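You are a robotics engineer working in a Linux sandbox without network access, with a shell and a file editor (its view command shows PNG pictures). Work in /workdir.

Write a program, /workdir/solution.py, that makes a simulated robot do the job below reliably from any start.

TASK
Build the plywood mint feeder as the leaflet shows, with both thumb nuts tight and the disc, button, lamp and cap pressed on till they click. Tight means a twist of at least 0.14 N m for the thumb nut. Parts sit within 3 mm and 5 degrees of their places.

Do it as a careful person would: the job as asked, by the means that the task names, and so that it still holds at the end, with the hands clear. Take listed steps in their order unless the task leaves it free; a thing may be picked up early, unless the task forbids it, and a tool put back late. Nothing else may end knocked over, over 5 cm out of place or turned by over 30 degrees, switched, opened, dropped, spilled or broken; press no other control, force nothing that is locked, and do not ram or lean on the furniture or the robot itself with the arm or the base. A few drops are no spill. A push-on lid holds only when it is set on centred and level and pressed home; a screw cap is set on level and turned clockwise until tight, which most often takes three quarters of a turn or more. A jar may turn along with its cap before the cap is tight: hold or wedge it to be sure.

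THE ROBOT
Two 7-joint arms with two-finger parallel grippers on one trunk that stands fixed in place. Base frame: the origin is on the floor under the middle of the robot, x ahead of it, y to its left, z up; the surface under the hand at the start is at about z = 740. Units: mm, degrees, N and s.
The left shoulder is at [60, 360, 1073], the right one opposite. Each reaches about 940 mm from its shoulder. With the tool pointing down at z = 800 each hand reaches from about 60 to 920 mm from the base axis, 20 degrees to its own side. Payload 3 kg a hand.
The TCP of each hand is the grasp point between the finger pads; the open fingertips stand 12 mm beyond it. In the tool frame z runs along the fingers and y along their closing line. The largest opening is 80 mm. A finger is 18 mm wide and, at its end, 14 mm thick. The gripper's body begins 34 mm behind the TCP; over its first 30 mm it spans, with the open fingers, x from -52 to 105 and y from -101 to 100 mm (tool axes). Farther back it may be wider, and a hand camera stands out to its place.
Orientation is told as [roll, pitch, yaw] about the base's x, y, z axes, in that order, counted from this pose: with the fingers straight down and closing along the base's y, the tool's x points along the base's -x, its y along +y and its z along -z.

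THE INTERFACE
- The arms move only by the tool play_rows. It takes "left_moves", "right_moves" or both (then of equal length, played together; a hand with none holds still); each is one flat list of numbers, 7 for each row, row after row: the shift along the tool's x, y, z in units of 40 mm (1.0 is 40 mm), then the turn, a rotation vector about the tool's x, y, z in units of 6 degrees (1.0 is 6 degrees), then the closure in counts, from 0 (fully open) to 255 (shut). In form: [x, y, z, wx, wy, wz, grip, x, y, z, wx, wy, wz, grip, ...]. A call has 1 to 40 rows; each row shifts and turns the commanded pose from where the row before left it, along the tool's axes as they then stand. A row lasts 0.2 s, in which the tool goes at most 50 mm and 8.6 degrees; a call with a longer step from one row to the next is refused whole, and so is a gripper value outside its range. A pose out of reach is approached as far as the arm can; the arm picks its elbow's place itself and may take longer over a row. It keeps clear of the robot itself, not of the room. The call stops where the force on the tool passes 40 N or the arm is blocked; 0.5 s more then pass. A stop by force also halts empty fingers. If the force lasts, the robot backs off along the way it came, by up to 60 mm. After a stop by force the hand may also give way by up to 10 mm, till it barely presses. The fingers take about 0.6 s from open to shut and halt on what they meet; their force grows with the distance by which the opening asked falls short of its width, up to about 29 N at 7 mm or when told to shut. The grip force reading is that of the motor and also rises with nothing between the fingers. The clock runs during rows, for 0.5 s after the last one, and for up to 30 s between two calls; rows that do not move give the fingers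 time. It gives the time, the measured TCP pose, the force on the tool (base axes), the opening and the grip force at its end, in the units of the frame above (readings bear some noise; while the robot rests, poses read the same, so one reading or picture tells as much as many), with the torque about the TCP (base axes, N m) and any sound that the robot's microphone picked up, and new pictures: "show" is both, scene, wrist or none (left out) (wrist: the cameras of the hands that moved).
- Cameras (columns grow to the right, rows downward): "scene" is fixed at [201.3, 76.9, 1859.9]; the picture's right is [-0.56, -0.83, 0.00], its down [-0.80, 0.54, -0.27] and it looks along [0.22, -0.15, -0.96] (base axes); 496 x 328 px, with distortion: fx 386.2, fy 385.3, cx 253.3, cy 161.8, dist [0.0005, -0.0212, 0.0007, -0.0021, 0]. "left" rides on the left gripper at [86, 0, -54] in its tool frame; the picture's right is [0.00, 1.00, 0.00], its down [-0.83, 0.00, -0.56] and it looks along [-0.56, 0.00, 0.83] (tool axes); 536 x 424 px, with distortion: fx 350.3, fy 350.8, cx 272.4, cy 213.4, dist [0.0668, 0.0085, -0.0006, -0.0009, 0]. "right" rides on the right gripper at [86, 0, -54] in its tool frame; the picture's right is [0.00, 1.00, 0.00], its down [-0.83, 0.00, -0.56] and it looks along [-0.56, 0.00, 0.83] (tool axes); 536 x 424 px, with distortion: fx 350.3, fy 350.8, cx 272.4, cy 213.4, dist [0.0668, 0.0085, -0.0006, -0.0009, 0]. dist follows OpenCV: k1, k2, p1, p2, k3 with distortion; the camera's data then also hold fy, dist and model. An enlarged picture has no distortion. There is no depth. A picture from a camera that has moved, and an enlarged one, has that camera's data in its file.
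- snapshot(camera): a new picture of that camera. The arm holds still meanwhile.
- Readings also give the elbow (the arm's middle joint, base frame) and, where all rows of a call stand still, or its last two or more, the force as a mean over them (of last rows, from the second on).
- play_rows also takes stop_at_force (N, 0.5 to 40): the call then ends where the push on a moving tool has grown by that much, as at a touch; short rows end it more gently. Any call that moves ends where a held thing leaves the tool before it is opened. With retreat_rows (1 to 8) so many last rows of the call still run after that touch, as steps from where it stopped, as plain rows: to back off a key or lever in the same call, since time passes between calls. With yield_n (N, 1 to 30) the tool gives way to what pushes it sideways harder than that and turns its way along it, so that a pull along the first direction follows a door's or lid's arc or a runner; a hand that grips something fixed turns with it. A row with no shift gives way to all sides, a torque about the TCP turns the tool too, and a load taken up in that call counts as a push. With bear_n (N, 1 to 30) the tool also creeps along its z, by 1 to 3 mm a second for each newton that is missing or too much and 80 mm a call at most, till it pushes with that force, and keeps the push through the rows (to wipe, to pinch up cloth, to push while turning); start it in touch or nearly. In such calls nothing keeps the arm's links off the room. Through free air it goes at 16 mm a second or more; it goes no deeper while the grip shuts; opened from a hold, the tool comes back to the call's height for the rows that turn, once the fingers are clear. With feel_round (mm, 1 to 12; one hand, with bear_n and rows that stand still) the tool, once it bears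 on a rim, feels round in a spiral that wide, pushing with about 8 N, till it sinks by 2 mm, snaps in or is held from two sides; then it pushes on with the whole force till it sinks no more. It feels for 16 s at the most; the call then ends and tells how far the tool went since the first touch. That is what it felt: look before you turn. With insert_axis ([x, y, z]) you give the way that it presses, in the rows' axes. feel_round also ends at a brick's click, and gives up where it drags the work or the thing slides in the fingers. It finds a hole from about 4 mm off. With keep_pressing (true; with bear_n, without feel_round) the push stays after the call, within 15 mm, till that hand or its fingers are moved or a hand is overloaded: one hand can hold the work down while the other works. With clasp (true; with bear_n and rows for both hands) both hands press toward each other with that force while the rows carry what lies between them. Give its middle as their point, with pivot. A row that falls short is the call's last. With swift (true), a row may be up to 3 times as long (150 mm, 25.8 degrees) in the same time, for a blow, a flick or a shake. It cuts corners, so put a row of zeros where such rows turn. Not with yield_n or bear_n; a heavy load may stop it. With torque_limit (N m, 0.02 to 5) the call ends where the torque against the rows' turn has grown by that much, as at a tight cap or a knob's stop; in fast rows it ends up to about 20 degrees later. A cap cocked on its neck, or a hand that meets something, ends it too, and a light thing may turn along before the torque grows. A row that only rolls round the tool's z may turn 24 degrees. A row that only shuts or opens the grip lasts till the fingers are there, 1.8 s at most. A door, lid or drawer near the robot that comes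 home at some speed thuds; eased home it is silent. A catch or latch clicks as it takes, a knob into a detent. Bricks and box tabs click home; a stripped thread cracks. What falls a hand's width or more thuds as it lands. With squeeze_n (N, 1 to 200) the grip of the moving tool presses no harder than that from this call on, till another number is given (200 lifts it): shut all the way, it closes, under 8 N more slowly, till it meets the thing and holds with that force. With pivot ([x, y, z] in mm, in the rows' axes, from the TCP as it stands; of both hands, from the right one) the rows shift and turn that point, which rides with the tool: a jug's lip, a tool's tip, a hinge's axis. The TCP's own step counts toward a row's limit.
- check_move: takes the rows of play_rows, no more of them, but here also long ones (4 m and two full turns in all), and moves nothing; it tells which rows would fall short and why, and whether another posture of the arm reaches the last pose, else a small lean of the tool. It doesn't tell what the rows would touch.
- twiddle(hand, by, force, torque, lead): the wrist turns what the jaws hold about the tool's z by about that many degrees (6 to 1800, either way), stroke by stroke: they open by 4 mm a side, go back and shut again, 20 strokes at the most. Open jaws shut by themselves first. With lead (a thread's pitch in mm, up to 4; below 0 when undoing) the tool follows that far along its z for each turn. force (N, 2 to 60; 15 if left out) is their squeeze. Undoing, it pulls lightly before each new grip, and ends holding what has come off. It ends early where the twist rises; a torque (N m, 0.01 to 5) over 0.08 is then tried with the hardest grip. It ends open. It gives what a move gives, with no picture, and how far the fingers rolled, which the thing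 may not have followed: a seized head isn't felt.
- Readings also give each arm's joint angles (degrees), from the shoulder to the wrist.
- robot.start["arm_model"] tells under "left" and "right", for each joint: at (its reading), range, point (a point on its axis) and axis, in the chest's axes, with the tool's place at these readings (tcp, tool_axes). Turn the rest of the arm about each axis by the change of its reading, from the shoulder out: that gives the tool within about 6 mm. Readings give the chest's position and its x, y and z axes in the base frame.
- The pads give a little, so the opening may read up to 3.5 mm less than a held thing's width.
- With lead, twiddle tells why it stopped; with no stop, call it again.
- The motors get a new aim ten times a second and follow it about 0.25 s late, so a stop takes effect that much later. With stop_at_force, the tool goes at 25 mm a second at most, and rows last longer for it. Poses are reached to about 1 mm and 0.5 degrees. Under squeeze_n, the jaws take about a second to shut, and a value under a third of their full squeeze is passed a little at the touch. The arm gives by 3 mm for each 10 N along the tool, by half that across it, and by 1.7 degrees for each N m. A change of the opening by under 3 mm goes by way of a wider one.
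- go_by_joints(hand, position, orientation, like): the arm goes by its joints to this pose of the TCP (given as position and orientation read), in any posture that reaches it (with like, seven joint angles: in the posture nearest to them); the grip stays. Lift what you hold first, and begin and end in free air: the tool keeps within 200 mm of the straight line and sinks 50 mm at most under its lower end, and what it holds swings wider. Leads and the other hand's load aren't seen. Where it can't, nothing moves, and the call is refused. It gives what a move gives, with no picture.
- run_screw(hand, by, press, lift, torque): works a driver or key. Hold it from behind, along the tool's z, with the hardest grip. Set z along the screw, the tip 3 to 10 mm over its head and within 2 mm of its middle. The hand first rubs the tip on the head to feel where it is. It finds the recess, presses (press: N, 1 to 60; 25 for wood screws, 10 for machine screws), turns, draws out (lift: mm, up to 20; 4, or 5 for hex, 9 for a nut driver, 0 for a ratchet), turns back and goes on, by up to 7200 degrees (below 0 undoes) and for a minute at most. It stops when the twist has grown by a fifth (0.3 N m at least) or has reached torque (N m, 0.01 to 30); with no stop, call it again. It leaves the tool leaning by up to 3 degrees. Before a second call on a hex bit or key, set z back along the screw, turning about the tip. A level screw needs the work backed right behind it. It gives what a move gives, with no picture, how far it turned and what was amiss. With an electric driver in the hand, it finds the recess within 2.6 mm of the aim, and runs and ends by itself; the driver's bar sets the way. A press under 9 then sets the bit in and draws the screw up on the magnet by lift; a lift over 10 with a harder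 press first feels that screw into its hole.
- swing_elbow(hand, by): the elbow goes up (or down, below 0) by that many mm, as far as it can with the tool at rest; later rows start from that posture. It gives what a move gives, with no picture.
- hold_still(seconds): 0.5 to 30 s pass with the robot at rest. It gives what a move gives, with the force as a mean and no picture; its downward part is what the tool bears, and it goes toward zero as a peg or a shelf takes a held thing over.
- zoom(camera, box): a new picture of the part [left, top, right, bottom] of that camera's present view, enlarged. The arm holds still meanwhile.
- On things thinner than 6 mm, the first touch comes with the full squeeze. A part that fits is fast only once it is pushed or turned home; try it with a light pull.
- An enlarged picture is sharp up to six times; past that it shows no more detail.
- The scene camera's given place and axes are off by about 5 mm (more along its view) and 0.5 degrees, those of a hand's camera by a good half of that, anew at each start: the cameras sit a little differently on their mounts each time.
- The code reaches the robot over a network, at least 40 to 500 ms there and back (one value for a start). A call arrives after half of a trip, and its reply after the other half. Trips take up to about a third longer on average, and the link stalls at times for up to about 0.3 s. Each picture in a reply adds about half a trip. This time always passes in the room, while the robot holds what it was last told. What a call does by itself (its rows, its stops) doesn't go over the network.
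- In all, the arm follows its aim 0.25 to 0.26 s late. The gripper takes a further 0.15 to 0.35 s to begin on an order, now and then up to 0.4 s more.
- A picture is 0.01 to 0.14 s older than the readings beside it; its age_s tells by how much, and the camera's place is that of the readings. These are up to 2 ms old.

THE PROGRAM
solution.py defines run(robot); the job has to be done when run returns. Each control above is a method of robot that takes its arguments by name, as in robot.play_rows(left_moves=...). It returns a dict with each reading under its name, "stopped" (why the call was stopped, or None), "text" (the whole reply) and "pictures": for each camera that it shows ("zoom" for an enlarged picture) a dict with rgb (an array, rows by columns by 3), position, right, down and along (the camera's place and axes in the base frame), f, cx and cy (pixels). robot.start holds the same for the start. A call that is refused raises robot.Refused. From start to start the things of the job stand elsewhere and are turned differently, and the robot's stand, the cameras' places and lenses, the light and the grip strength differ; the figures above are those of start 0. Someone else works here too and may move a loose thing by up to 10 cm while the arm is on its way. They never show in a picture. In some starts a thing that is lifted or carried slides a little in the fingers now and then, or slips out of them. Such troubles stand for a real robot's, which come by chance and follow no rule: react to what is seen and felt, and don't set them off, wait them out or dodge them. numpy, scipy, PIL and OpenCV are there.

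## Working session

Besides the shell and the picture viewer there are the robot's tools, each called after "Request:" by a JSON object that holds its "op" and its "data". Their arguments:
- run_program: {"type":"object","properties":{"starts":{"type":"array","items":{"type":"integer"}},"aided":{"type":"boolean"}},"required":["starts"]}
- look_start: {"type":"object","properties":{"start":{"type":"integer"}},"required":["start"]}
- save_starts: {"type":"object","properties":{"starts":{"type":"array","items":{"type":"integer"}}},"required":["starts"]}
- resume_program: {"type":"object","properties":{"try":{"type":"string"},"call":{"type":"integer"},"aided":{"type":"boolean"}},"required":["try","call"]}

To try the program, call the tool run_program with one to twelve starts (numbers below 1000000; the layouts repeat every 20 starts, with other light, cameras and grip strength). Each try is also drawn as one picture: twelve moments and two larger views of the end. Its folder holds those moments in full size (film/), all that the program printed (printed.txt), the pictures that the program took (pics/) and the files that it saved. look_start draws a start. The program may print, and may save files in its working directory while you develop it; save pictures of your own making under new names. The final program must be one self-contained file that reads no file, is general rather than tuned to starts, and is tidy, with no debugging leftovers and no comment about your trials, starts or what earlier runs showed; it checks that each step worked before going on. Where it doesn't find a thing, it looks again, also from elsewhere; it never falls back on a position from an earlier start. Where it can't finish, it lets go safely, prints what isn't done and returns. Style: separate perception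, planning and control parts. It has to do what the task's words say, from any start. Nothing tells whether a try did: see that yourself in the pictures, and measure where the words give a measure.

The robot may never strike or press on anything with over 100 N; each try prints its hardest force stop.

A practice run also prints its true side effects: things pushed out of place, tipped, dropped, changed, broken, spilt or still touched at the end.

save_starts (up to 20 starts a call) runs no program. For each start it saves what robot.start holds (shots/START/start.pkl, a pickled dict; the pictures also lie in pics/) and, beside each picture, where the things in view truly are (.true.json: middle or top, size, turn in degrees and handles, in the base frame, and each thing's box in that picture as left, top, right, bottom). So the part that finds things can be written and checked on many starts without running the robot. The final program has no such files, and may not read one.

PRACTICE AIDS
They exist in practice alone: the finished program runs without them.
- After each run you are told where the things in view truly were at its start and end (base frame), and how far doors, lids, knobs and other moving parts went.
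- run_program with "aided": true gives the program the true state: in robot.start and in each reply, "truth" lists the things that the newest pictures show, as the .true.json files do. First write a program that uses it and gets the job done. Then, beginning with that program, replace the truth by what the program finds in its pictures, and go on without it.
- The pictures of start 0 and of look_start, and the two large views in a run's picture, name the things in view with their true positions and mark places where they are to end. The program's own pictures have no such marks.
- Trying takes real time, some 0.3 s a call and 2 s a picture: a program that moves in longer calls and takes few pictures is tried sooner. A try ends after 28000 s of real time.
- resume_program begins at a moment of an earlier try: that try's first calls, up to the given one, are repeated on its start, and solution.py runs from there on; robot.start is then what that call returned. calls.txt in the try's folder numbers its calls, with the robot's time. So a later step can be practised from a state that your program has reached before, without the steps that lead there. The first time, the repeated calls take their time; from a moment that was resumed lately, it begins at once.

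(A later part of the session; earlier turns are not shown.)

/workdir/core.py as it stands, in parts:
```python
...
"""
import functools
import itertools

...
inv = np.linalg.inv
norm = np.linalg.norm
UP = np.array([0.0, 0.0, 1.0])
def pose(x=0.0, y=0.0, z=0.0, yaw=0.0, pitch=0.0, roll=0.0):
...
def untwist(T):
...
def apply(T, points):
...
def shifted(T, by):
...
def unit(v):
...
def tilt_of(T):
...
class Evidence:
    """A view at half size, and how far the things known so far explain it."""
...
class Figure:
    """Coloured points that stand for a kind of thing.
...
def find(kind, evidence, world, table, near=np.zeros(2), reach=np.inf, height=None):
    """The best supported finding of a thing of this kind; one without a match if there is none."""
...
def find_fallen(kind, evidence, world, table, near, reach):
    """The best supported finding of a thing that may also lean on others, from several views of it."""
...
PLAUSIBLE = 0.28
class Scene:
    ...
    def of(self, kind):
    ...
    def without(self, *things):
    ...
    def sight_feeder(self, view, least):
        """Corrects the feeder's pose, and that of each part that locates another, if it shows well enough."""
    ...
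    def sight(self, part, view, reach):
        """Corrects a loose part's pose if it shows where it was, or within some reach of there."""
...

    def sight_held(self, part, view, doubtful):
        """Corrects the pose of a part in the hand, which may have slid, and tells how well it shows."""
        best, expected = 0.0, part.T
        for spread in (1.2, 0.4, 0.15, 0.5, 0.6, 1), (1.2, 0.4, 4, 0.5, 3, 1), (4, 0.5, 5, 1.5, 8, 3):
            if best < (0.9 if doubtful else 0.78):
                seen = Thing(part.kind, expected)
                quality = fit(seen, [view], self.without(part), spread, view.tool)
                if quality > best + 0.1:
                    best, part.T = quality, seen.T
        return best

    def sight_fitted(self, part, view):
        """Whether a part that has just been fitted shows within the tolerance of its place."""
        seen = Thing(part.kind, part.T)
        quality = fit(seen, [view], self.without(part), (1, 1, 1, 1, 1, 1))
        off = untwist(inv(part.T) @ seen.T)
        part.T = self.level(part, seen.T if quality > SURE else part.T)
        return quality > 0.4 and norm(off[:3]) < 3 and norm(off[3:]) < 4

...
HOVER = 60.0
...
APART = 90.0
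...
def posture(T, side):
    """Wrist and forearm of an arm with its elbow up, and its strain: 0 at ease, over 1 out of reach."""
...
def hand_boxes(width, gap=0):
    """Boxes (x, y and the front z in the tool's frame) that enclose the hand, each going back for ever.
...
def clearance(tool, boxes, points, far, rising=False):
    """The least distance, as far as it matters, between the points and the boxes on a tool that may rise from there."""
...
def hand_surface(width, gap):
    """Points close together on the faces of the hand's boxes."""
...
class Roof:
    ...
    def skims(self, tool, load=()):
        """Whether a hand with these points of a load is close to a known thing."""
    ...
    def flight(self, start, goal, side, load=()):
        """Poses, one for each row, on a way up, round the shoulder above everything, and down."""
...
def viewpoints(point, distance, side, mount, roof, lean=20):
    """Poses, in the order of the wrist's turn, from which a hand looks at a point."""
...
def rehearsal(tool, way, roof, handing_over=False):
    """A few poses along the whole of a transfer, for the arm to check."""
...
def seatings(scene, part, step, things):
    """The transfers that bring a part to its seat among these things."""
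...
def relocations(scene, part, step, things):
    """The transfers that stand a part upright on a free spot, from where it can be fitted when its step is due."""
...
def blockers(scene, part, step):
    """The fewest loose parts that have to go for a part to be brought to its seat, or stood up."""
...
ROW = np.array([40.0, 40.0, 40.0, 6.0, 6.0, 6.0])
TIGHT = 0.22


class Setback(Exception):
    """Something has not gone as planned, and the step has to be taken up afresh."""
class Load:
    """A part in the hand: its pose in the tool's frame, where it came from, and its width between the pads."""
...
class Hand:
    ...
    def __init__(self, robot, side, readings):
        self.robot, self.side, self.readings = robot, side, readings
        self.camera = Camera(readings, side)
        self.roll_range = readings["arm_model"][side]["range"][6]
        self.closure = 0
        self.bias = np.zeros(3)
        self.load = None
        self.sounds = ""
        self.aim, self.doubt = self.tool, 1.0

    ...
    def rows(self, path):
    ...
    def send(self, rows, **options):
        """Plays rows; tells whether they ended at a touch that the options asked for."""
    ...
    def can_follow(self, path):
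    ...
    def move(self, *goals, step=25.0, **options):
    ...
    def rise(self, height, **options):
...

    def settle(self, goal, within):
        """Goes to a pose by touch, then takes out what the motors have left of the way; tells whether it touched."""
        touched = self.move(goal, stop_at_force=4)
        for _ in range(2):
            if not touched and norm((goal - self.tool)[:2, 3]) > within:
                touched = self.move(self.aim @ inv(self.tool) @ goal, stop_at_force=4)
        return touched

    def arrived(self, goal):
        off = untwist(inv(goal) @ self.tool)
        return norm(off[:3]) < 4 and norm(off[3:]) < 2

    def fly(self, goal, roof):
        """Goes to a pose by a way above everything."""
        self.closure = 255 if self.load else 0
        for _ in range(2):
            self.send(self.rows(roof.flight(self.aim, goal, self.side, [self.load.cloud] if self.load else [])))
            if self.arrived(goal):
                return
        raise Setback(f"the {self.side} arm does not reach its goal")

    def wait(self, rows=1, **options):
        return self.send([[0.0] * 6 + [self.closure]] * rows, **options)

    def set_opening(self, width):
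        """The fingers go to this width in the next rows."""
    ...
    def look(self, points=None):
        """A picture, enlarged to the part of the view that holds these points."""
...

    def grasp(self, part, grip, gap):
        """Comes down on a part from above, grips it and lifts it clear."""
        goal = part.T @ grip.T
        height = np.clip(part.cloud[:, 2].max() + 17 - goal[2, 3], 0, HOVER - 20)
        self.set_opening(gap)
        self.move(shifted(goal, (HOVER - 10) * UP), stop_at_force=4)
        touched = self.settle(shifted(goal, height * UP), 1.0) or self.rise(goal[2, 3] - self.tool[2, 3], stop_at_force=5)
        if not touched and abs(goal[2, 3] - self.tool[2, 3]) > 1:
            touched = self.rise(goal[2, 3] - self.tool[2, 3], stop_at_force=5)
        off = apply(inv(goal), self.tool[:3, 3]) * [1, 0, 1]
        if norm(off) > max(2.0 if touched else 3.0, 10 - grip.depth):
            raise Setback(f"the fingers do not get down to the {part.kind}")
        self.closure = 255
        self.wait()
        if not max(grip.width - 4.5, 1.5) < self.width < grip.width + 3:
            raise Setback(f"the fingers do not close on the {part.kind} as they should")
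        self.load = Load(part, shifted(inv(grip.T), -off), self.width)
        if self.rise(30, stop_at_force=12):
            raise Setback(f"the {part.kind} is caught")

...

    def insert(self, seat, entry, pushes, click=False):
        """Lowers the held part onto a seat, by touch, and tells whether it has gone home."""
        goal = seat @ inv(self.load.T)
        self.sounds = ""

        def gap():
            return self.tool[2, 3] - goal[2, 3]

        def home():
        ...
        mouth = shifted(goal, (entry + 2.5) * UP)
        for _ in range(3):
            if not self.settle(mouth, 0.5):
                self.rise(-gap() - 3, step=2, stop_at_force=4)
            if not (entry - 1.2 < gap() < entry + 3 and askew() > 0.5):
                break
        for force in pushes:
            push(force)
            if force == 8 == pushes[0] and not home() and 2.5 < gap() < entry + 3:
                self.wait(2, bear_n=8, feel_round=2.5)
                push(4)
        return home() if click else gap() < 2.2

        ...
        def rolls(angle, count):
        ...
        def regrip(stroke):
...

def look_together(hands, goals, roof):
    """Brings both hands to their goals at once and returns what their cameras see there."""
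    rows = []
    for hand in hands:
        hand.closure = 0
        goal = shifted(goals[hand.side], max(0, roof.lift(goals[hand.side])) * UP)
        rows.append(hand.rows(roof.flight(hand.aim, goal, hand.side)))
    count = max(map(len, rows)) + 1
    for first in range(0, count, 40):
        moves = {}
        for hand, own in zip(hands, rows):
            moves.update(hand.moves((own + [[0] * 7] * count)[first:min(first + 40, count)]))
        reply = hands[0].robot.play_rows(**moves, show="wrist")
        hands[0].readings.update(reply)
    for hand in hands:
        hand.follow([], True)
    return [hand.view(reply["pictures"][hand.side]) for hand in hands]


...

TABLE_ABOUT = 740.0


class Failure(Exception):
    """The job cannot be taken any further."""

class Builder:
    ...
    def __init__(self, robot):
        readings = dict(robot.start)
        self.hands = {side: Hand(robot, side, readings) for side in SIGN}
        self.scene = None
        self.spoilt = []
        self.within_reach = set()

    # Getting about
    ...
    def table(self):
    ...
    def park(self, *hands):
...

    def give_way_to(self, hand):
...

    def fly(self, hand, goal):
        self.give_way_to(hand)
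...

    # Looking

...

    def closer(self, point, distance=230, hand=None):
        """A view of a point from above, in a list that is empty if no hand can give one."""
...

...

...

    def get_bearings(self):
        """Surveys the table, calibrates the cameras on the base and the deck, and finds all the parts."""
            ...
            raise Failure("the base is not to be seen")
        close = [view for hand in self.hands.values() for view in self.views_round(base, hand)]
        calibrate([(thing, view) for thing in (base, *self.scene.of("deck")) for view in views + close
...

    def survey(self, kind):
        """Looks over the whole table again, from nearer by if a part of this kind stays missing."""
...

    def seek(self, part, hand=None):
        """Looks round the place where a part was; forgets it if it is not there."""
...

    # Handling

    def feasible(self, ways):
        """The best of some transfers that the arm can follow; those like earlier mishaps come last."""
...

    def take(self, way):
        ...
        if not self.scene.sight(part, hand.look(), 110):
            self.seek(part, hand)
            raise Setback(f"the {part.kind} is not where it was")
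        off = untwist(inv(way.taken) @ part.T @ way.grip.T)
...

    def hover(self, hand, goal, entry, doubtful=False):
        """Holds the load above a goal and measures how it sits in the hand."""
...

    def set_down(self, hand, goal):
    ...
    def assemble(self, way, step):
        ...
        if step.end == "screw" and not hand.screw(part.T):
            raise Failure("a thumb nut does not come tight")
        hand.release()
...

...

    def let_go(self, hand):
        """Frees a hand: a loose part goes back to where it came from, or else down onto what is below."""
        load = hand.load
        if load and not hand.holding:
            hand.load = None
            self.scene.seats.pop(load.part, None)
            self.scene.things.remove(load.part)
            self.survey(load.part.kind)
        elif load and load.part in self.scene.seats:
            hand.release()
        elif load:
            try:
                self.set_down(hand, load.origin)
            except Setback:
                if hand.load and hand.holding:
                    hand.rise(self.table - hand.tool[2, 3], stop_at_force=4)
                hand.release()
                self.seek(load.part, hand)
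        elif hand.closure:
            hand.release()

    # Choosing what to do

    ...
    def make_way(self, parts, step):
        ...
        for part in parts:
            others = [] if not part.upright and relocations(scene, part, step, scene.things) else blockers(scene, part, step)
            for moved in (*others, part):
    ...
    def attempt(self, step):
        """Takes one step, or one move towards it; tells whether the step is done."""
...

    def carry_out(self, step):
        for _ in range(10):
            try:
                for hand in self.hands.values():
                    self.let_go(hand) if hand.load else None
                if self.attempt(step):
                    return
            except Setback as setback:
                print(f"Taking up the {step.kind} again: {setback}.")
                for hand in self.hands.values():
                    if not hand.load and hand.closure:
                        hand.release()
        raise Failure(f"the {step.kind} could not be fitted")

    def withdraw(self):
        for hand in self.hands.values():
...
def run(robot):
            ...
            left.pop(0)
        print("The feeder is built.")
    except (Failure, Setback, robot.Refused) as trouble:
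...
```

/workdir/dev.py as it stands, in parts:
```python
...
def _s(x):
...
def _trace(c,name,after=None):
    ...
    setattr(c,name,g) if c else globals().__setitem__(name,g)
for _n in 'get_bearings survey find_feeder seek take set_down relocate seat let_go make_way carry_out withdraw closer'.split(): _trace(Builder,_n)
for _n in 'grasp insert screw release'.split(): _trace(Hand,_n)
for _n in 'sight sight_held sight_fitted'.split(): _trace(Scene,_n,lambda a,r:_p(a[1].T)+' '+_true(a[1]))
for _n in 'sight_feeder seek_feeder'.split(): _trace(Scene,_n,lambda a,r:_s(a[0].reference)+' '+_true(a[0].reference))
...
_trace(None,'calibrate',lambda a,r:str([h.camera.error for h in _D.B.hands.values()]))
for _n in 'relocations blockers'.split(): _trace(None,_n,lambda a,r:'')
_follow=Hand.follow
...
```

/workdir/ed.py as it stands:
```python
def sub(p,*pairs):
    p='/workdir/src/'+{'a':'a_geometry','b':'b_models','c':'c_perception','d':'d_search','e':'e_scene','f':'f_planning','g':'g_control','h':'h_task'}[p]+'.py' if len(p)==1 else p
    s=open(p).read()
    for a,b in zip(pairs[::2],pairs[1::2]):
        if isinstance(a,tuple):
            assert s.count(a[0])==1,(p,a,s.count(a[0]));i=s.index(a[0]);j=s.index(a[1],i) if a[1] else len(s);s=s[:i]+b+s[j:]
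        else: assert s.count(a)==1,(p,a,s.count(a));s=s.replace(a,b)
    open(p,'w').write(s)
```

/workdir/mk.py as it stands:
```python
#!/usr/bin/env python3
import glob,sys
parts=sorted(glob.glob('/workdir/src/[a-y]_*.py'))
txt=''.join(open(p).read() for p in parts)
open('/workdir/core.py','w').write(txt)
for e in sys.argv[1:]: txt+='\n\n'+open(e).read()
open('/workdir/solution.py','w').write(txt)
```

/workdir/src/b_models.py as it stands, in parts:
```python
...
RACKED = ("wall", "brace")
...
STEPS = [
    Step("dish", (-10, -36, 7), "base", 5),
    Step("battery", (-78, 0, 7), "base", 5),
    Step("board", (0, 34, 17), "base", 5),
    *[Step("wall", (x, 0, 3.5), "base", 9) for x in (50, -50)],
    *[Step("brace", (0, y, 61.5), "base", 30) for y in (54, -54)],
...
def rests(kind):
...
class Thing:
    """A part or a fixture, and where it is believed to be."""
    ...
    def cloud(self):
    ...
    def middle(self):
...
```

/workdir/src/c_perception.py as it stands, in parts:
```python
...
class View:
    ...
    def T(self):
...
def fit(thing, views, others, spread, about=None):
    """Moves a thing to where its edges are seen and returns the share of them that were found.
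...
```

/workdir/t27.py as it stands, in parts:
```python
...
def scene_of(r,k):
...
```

View /workdir/v/a.png

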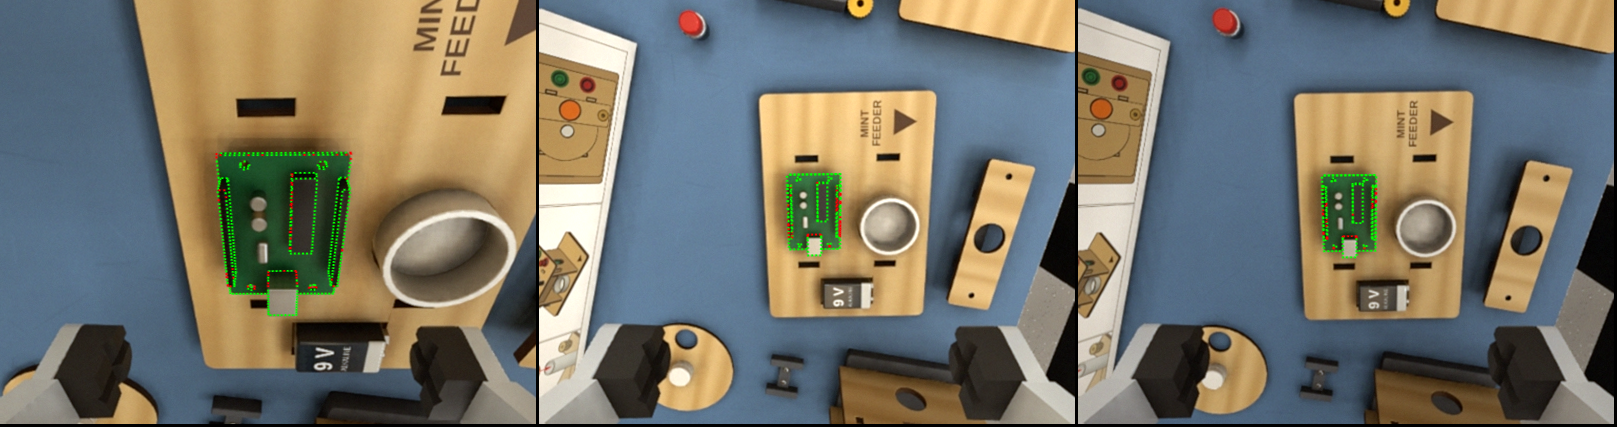

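```bash
cd /workdir && cat > e3.py <<'E'
from ed import sub
sub('g',
'''TIGHT = 0.22
''','''# The twists tried on a thumb nut, from the highest that the fingers can give down to one that is still tight.
TWISTS = (0.22, 0.185, 0.16)
''',
'''        self.closure = 0
        self.bias''','''        self.closure, self.gap = 0, 80.0
        self.bias''',
('    def settle(self, goal, within):','    def arrived('),
'''    def settle(self, goal, within):
        """Goes to a pose by touch, then takes out what the motors have left of the way; tells whether it touched."""
        touched = self.move(goal, stop_at_force=4)
        for _ in range(2):
            if not touched and norm(apply(inv(goal), self.tool[:3, 3])[:2]) > within:
                touched = self.move(self.aim @ inv(self.tool) @ goal, stop_at_force=4)
        return touched

''',
('    def fly(self, goal, roof):','    def wait('),
'''    def fly(self, goal, roof, gap=80.0):
        """Goes to a pose by a way above everything, and by touch where it comes down close to things."""
        self.gap = self.gap if self.load else gap
        self.set_opening(0 if self.load else gap)
        load = [self.load.cloud] if self.load else []
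        for _ in range(2):
            path = [self.aim, *roof.flight(self.aim, goal, self.side, load)]
            while len(path) > 1 and roof.skims(path[-1], load):
                path.pop()
            self.send(self.rows(path[1:]))
            if self.arrived(path[-1]) and roof.skims(goal, load) and self.move(goal, stop_at_force=7):
                self.rise(25)
                raise Setback(f"the {self.side} hand has touched something on its way down")
            if self.arrived(goal):
                return
        raise Setback(f"the {self.side} arm does not reach its goal")

''',
('    def grasp(self, part, grip, gap):','    def insert('),
'''    def close_on(self, part, grip, goal, touched):
        """Shuts the fingers on a part if they have come near enough to the pose of the grip."""
        off = apply(inv(goal), self.tool[:3, 3]) * [1, 0, 1]
        if norm(off) > max(2.0 if touched else 3.0, 10 - grip.depth):
            raise Setback(f"the fingers do not get to the {part.kind}")
        self.closure = 255
        self.wait()
        if not max(grip.width - 4.5, 1.5) < self.width < grip.width + 3:
            raise Setback(f"the fingers do not close on the {part.kind} as they should")
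        self.load = Load(part, shifted(inv(grip.T), -off), self.width)

    def grasp(self, part, grip):
        """Comes down on a part from above, grips it and lifts it clear."""
        goal = part.T @ grip.T
        height = np.clip(part.cloud[:, 2].max() + 17 - goal[2, 3], 0, HOVER - 20)
        touched = self.settle(shifted(goal, height * UP), 1.0) or self.rise(goal[2, 3] - self.tool[2, 3], stop_at_force=5)
        if not touched and abs(goal[2, 3] - self.tool[2, 3]) > (1 if grip.depth < 10 else 0.6):
            touched = self.rise(goal[2, 3] - self.tool[2, 3], stop_at_force=5)
        self.close_on(part, grip, goal, touched)
        if self.rise(30, stop_at_force=12):
            raise Setback(f"the {part.kind} is caught")

    def take_over(self, giver, grip):
        """Comes along its fingers at the part in the other hand, and takes it from there."""
        part, origin = giver.load.part, giver.load.origin
        goal = giver.tool @ giver.load.T @ grip.T
        try:
            self.close_on(part, grip, goal, self.settle(goal @ pose(z=-30), 0.7) or self.settle(goal, 1.0))
        except Setback:
            self.back_off(self.gap)
            raise
        self.load.origin = origin
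        giver.back_off(giver.width + 8)

    def open(self, width):
        self.load = None
        self.set_opening(width)
        self.wait()

    def back_off(self, width):
        """Lets go and draws back along the fingers."""
        self.open(width)
        self.move(self.aim @ pose(z=-APART), step=20)

    def release(self):
        """Lets go and rises clear."""
        self.open(self.width + 8 if self.load else self.gap)
        self.rise(HOVER, step=15)

''',
'''        return home() if click else gap() < 2.2''','''        return home() if click else gap() < np.clip(0.45 * entry, 2.2, 4.5)''',
'''not home() and 2.5 < gap() < entry + 3:''','''not home() and np.clip(0.45 * entry, 2.5, 4.5) < gap() < entry + 3:''',
('''        for _ in range(2):
            for _ in range(13):''','def look_together'),
'''        for limit in TWISTS:
            for _ in range(13):
                if self.send(rolls(24, (self.roll_left - 20) // 24), torque_limit=0.08):
                    break
                regrip(300)
            else:
                return False
            regrip(150)
            self.rise(-1.5, stop_at_force=5)
            if self.send(rolls(1.5, 30), torque_limit=limit) and self.send(rolls(1, 15), torque_limit=max(0.8 * limit, 0.15)):
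                return "crack" not in self.sounds
            regrip(300)
        return False


''')
sub('e',
('    def sight_held(','    def sight_fitted('),
'''    def locate(self, part, views, near, reach):
        """Looks for a part that may lie in any way, in views from several sides; tells whether it is found."""
        world = self.without(part)
        evidence = [Evidence(view, world, self.table) for view in views]
        found = find_fallen(part.kind, evidence, world, self.table, near, reach)
        part.T = found.thing.T if found.match > PLAUSIBLE else part.T
        return found.match > PLAUSIBLE

    def glimpse(self, part, views, near, reach):
        """About where a part shows in these views, if at all."""
        world = self.without(part)
        found = find(part.kind, [Evidence(view, world, self.table) for view in views], world, self.table, near, reach)
        return found.thing.middle if found.gain > 0 else None

    def sight_held(self, part, view, doubtful):
        """Corrects the pose of a part in the hand, which may have slid, and tells how well it shows."""
        best, expected = 0.0, part.T
        for slid, spread in ((0, (1.2, 0.4, 0.15, 0.5, 0.6, 1)), (2, (1.2, 0.4, 4, 0.5, 3, 1)),
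                             (10, (1.2, 0.4, 3, 0.5, 3, 1)), (0, (4, 0.5, 5, 1.5, 8, 3))):
            if best < (0.9 if doubtful or slid == 10 and part.T[2, 3] < expected[2, 3] - 4 else 0.78):
                seen = Thing(part.kind, shifted(expected, -slid * UP))
                quality = fit(seen, [view], self.without(part), spread, view.tool)
                if quality > best + (0.03 if slid == 10 and part.T[2, 3] < expected[2, 3] - 4 else 0.1):
                    best, part.T = quality, seen.T
        return best

''')
sub('h',
('    def fly(self, hand, goal):','    # Looking'),
'''    def fly(self, hand, goal, gap=80.0):
        self.give_way_to(hand)
        hand.fly(goal, self.roof(), gap)

''',
('    def closer(self, point','    def get_bearings('),
'''    def best_viewpoint(self, point, distance, hands):
        def effort(choice):
            hand, tool = choice
            return norm(untwist(inv(hand.tool) @ tool) * [1, 1, 1, 5, 5, 5]) + 600 * posture(tool, hand.side)[2]

        roof = self.roof()
        choices = [(hand, tool) for hand in hands
                   for tool in viewpoints(point, distance, hand.side, hand.camera.mount, roof)]
        return min(choices, key=effort, default=(None, None))

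    def closer(self, point, distance=230, hand=None):
        """A view of a point from above, in a list that is empty if no hand can give one."""
        hand, tool = self.best_viewpoint(point, distance, [hand] if hand else self.hands.values())
        if not hand:
            return []
        self.fly(hand, tool)
        return [hand.look()]

    def views_round(self, point, hand, stations):
        """Views of a point, each from a share of the wrist's turn, from a distance and with a lean."""
        views = []
        for share, distance, lean in stations:
            tools = viewpoints(point, distance, hand.side, hand.camera.mount, self.roof(), lean)
            if tools:
                share = 1 - share if hand.side == "left" else share
                self.fly(hand, tools[int(share * len(tools))])
                views.append(hand.look())
        return views

''',
'''self.views_round(base, hand)]''','''self.views_round(base.middle, hand, CALIBRATING)]''',
'''TABLE_ABOUT = 740.0
''','''TABLE_ABOUT = 740.0
# Stations round a point: the share of the wrist's turn, the camera's distance and the hand's lean.
CALIBRATING = (0.1, 300, 20), (0.4, 220, 5), (0.65, 300, 10), (0.9, 220, 20)
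LOCATING = (0.15, 230, 10), (0.5, 230, 20), (0.85, 230, 10)
''',
('    def seek(self, part','    # Handling'),
'''    def seek(self, part, near):
        """Looks for a part that has fallen or been moved, at first near a point and then all over the table."""
        scene = self.scene
        self.within_reach.discard(part)
        wide = self.closer(near, 400)
        if not self.look_round(part, scene.glimpse(part, wide, near, 300)):
            others = scene.of(part.kind)
            scene.things.remove(part)
            self.survey(part.kind)
            for found in set(scene.of(part.kind)) - set(others):
                self.look_round(found, found.middle)

    def look_round(self, part, point):
        """Finds how a part lies near a point, from three sides; tells whether it is there."""
        hand = point is not None and self.best_viewpoint(point, 230, self.hands.values())[0]
        views = self.views_round(point, hand, LOCATING) if hand else []
        for view in views[:1]:
            self.scene.sight_feeder(view, 0.7)
        return len(views) > 1 and self.scene.locate(part, views, point, 60)

''',
('    def feasible(self, ways):','    def hover('),
'''    def can_follow(self, way, handing_over=False):
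        hand = self.hands[way.side]
        if way.before and not self.can_follow(way.before, True):
            return False
        self.park(*(self.hands.values() if way.before or handing_over else ()))
        self.give_way_to(hand)
        return hand.can_follow(rehearsal(hand.aim, way, self.roof(), handing_over))

    def feasible(self, ways):
        """The best of some transfers that the arms can follow; those like earlier mishaps come last."""
        for _ in range(8 if ways else 0):
            way = min(ways[:400], key=lambda way: way.cost + 4 * sum(map(way.resembles, self.spoilt)))
            if self.can_follow(way):
                return way
            self.spoilt += [way, way.before] if way.before else [way]
        return None

    def take(self, way):
        hand, part = self.hands[way.side], way.part
        if way.before:
            return self.hand_over(self.take(way.before), hand, way)
        self.spoilt.append(way)
        self.fly(hand, shifted(way.taken, HOVER * UP), way.gap)
        self.spoilt.pop()
        if not self.scene.sight(part, hand.look(), 110):
            self.seek(part, part.middle)
            raise Setback(f"the {part.kind} is not where it was")
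        off = untwist(inv(way.taken) @ part.T @ way.grip.T)
        if norm(off[:3]) > 4 or norm(off[3:]) > 6:
            raise Setback(f"the {part.kind} does not lie as it was first seen")
        self.spoilt.append(way)
        hand.grasp(part, way.grip)
        return hand

    def hand_over(self, giver, taker, way):
        self.spoilt.append(way)
        self.hover(giver, giver.load.origin, 0)
        self.fly(giver, way.before.goal @ inv(giver.load.T))
        taker.fly(way.taken @ pose(z=-APART), self.roof(), way.gap)
        taker.take_over(giver, way.grip)
        return taker

''',
'''                self.seek(part, hand)
                raise Setback(f"the {part.kind} does not show in its place")''',
'''                self.seek(part, part.middle)
                raise Setback(f"the {part.kind} does not show in its place")''',
'''            raise Failure("a thumb nut does not come tight")''','''            self.flaws.append("a thumb nut has not come tight")''',
'''        self.spoilt = []
''','''        self.spoilt = []
        self.flaws = []
''',
'''        print("The feeder is built.")''','''        print(f"The feeder is put together, but {' and '.join(builder.flaws)}." if builder.flaws else "The feeder is built.")''',
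('    def let_go(self, hand):','    # Choosing'),
'''    def let_go(self, hand):
        """Frees a hand: a loose part goes back to where it came from, or else down onto what is below."""
        load = hand.load
        if hand.holding and load.part not in self.scene.seats:
            try:
                return self.set_down(hand, load.origin)
            except Setback:
                with contextlib.suppress(Setback):
                    if hand.holding:
                        hand.rise(self.table - hand.tool[2, 3], stop_at_force=4)
        fallen = load and not (hand.holding and load.part in self.scene.seats)
        if load or hand.closure:
            hand.load = load if hand.holding else None
            hand.release()
        if fallen:
            self.scene.seats.pop(load.part, None)
            back = load.origin[:3, 3] - hand.tool[:3, 3]
            near = hand.tool[:3, 3] + unit(back) * min(norm(back) / 2, 110)
            self.seek(load.part, np.r_[near[:2], self.table + 20])

''',
'''            others = [] if not part.upright and relocations(scene, part, step, scene.things) else blockers(scene, part, step)''',
'''            standing_up = not part.upright and relocations(scene, part, step, scene.things)
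            others = [] if standing_up else blockers(scene, part, step)''',
('    def carry_out(self, step):','    def withdraw('),
'''    def carry_out(self, step):
        troubled = False
        for _ in range(12):
            try:
                for hand in self.hands.values() if troubled else ():
                    self.let_go(hand)
                troubled = False
                if self.attempt(step):
                    return
            except Setback as setback:
                print(f"Taking up the {step.kind} again: {setback}.")
                troubled = True
        raise Failure(f"the {step.kind} could not be fitted")

''')
sub('a','import functools\n','import contextlib\nimport functools\n')
sub('/workdir/dev.py',"'get_bearings survey find_feeder seek take","'get_bearings survey find_feeder seek look_round hand_over take","'grasp insert screw release'","'grasp insert screw release take_over'","'sight sight_held sight_fitted'","'sight sight_held sight_fitted locate'",
"for _n in 'relocations blockers'","_trace(None,'find_fallen',lambda a,r:'%s match %.2f edges %.2f'%(_s(r.thing),r.match,r.edges))\nfor _n in 'relocations blockers relays'")
E
python3 e3.py && python3 mk.py && cat > t32.py <<'E'
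from t27 import *
# relay planning for fallen parts
sc=scene_of('21_48',60);print([t.kind for t in sc.seats]);h=sc.table.height
for kind,rest in (('brace',1),('wall',1),('nut',2),('cap',2),('dish',1),('battery',3),('button',2),('tube',2)):
  for xy,yaw in (((520,420),10),((600,-480),70)):
    F=Figure(kind,rests(kind)[rest]);p=Thing(kind,pose(*xy,h,yaw)@F.T);step=[s for s in STEPS if s.kind==kind][-1]
    things=[t for t in sc.things if norm(t.middle[:2]-xy)>110 and not(kind=='wall' and t.kind in('wall','brace'))]+[p];old=sc.things;sc.things=things
    t=time.time();W=seatings(sc,p,step,things) if kind in RACKED else relocations(sc,p,step,things);sc.things=old
    print(kind,xy,len(W),'%.1fs'%(time.time()-t),end=' ')
    if W:
        w=W[0];b=w.before
        if b:
            room=clearance(w.grip.T,hand_boxes(w.grip.width,w.gap),apply(b.grip.T,hand_surface(b.grip.width,b.grip.width+8)),30)
            print(b.side,'w',b.grip.width,np.round(b.grip.T[:3,3]),'->',np.round(w.grip.T[:3,3]),'lean',round(180-tilt_of(w.grip.T)),'room %.1f cost %.1f'%(room,w.cost),'z',np.round((b.goal@b.grip.T)[:3,2],1),np.round(w.taken[:3,2],1),'x',np.round((b.goal@b.grip.T)[:3,0],1),np.round(w.taken[:3,0],1))
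        else: print('direct')
    else: print()
E
python3 t32.py
```

```text
['base', 'wall', 'wall', 'brace', 'board', 'dish', 'battery']
brace (520, 420) 32 3.4s left w 30 [35. 10. 15.] -> [-27.   0.  30.] lean 15 room 8.8 cost 9.9 z [-0.1 -0.7 -0.7] [-0.1  0.7 -0.7] x [-0.9 -0.2  0.3] [-1.   0.   0.2]
brace (600, -480) 32 2.9s right w 30 [-35.  10.  15.] -> [27. -0. 30.] lean 15 room 8.8 cost 10.0 z [-0.3  0.7 -0.6] [-0.3 -0.7 -0.6] x [ 0.8 -0.2 -0.6] [-0.9  0.   0.4]
wall (520, 420) 32 3.0s left w 51.7 [-10. -41.  81.] -> [ 0. 32. 81.] lean 0 room 6.1 cost 9.4 z [-0.1 -0.7 -0.7] [-0.1  0.7 -0.7] x [-0.1  0.7 -0.7] [-1.  -0.   0.1]
wall (600, -480) 32 3.4s right w 51.7 [-10. -41.  81.] -> [ 0. 32. 81.] lean 0 room 6.1 cost 9.9 z [ 0.1  0.7 -0.7] [ 0.1 -0.7 -0.7] x [ 0.1 -0.7 -0.7] [-1.   0.  -0.1]
nut (520, 420) 0 1.9s 
nut (600, -480) 0 1.1s 
cap (520, 420) 0 3.1s 
cap (600, -480) 0 2.4s 
dish (520, 420) 0 3.9s 
dish (600, -480) 0 2.8s 
battery (520, 420) 0 3.0s 
battery (600, -480) 0 1.9s 
button (520, 420) 0 2.7s 
button (600, -480) 0 2.7s 
tube (520, 420) 0 3.2s 
tube (600, -480) 0 2.6s 
```

```bash
cd /workdir && wc -l src/*.py dev.py && cat t32.py
```

```text
   191 src/a_geometry.py
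   259 src/b_models.py
   249 src/c_perception.py
   367 src/d_search.py
   194 src/e_scene.py
   526 src/f_planning.py
   290 src/g_control.py
   341 src/h_task.py
    91 dev.py
  2508 total
from t27 import *
# relay planning for fallen parts
sc=scene_of('21_48',60);print([t.kind for t in sc.seats]);h=sc.table.height
for kind,rest in (('brace',1),('wall',1),('nut',2),('cap',2),('dish',1),('battery',3),('button',2),('tube',2)):
  for xy,yaw in (((520,420),10),((600,-480),70)):
    F=Figure(kind,rests(kind)[rest]);p=Thing(kind,pose(*xy,h,yaw)@F.T);step=[s for s in STEPS if s.kind==kind][-1]
    things=[t for t in sc.things if norm(t.middle[:2]-xy)>110 and not(kind=='wall' and t.kind in('wall','brace'))]+[p];old=sc.things;sc.things=things
    t=time.time();W=seatings(sc,p,step,things) if kind in RACKED else relocations(sc,p,step,things);sc.things=old
    print(kind,xy,len(W),'%.1fs'%(time.time()-t),end=' ')
    if W:
        w=W[0];b=w.before
        if b:
            room=clearance(w.grip.T,hand_boxes(w.grip.width,w.gap),apply(b.grip.T,hand_surface(b.grip.width,b.grip.width+8)),30)
            print(b.side,'w',b.grip.width,np.round(b.grip.T[:3,3]),'->',np.round(w.grip.T[:3,3]),'lean',round(180-tilt_of(w.grip.T)),'room %.1f cost %.1f'%(room,w.cost),'z',np.round((b.goal@b.grip.T)[:3,2],1),np.round(w.taken[:3,2],1),'x',np.round((b.goal@b.grip.T)[:3,0],1),np.round(w.taken[:3,0],1))
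        else: print('direct')
    else: print()
```

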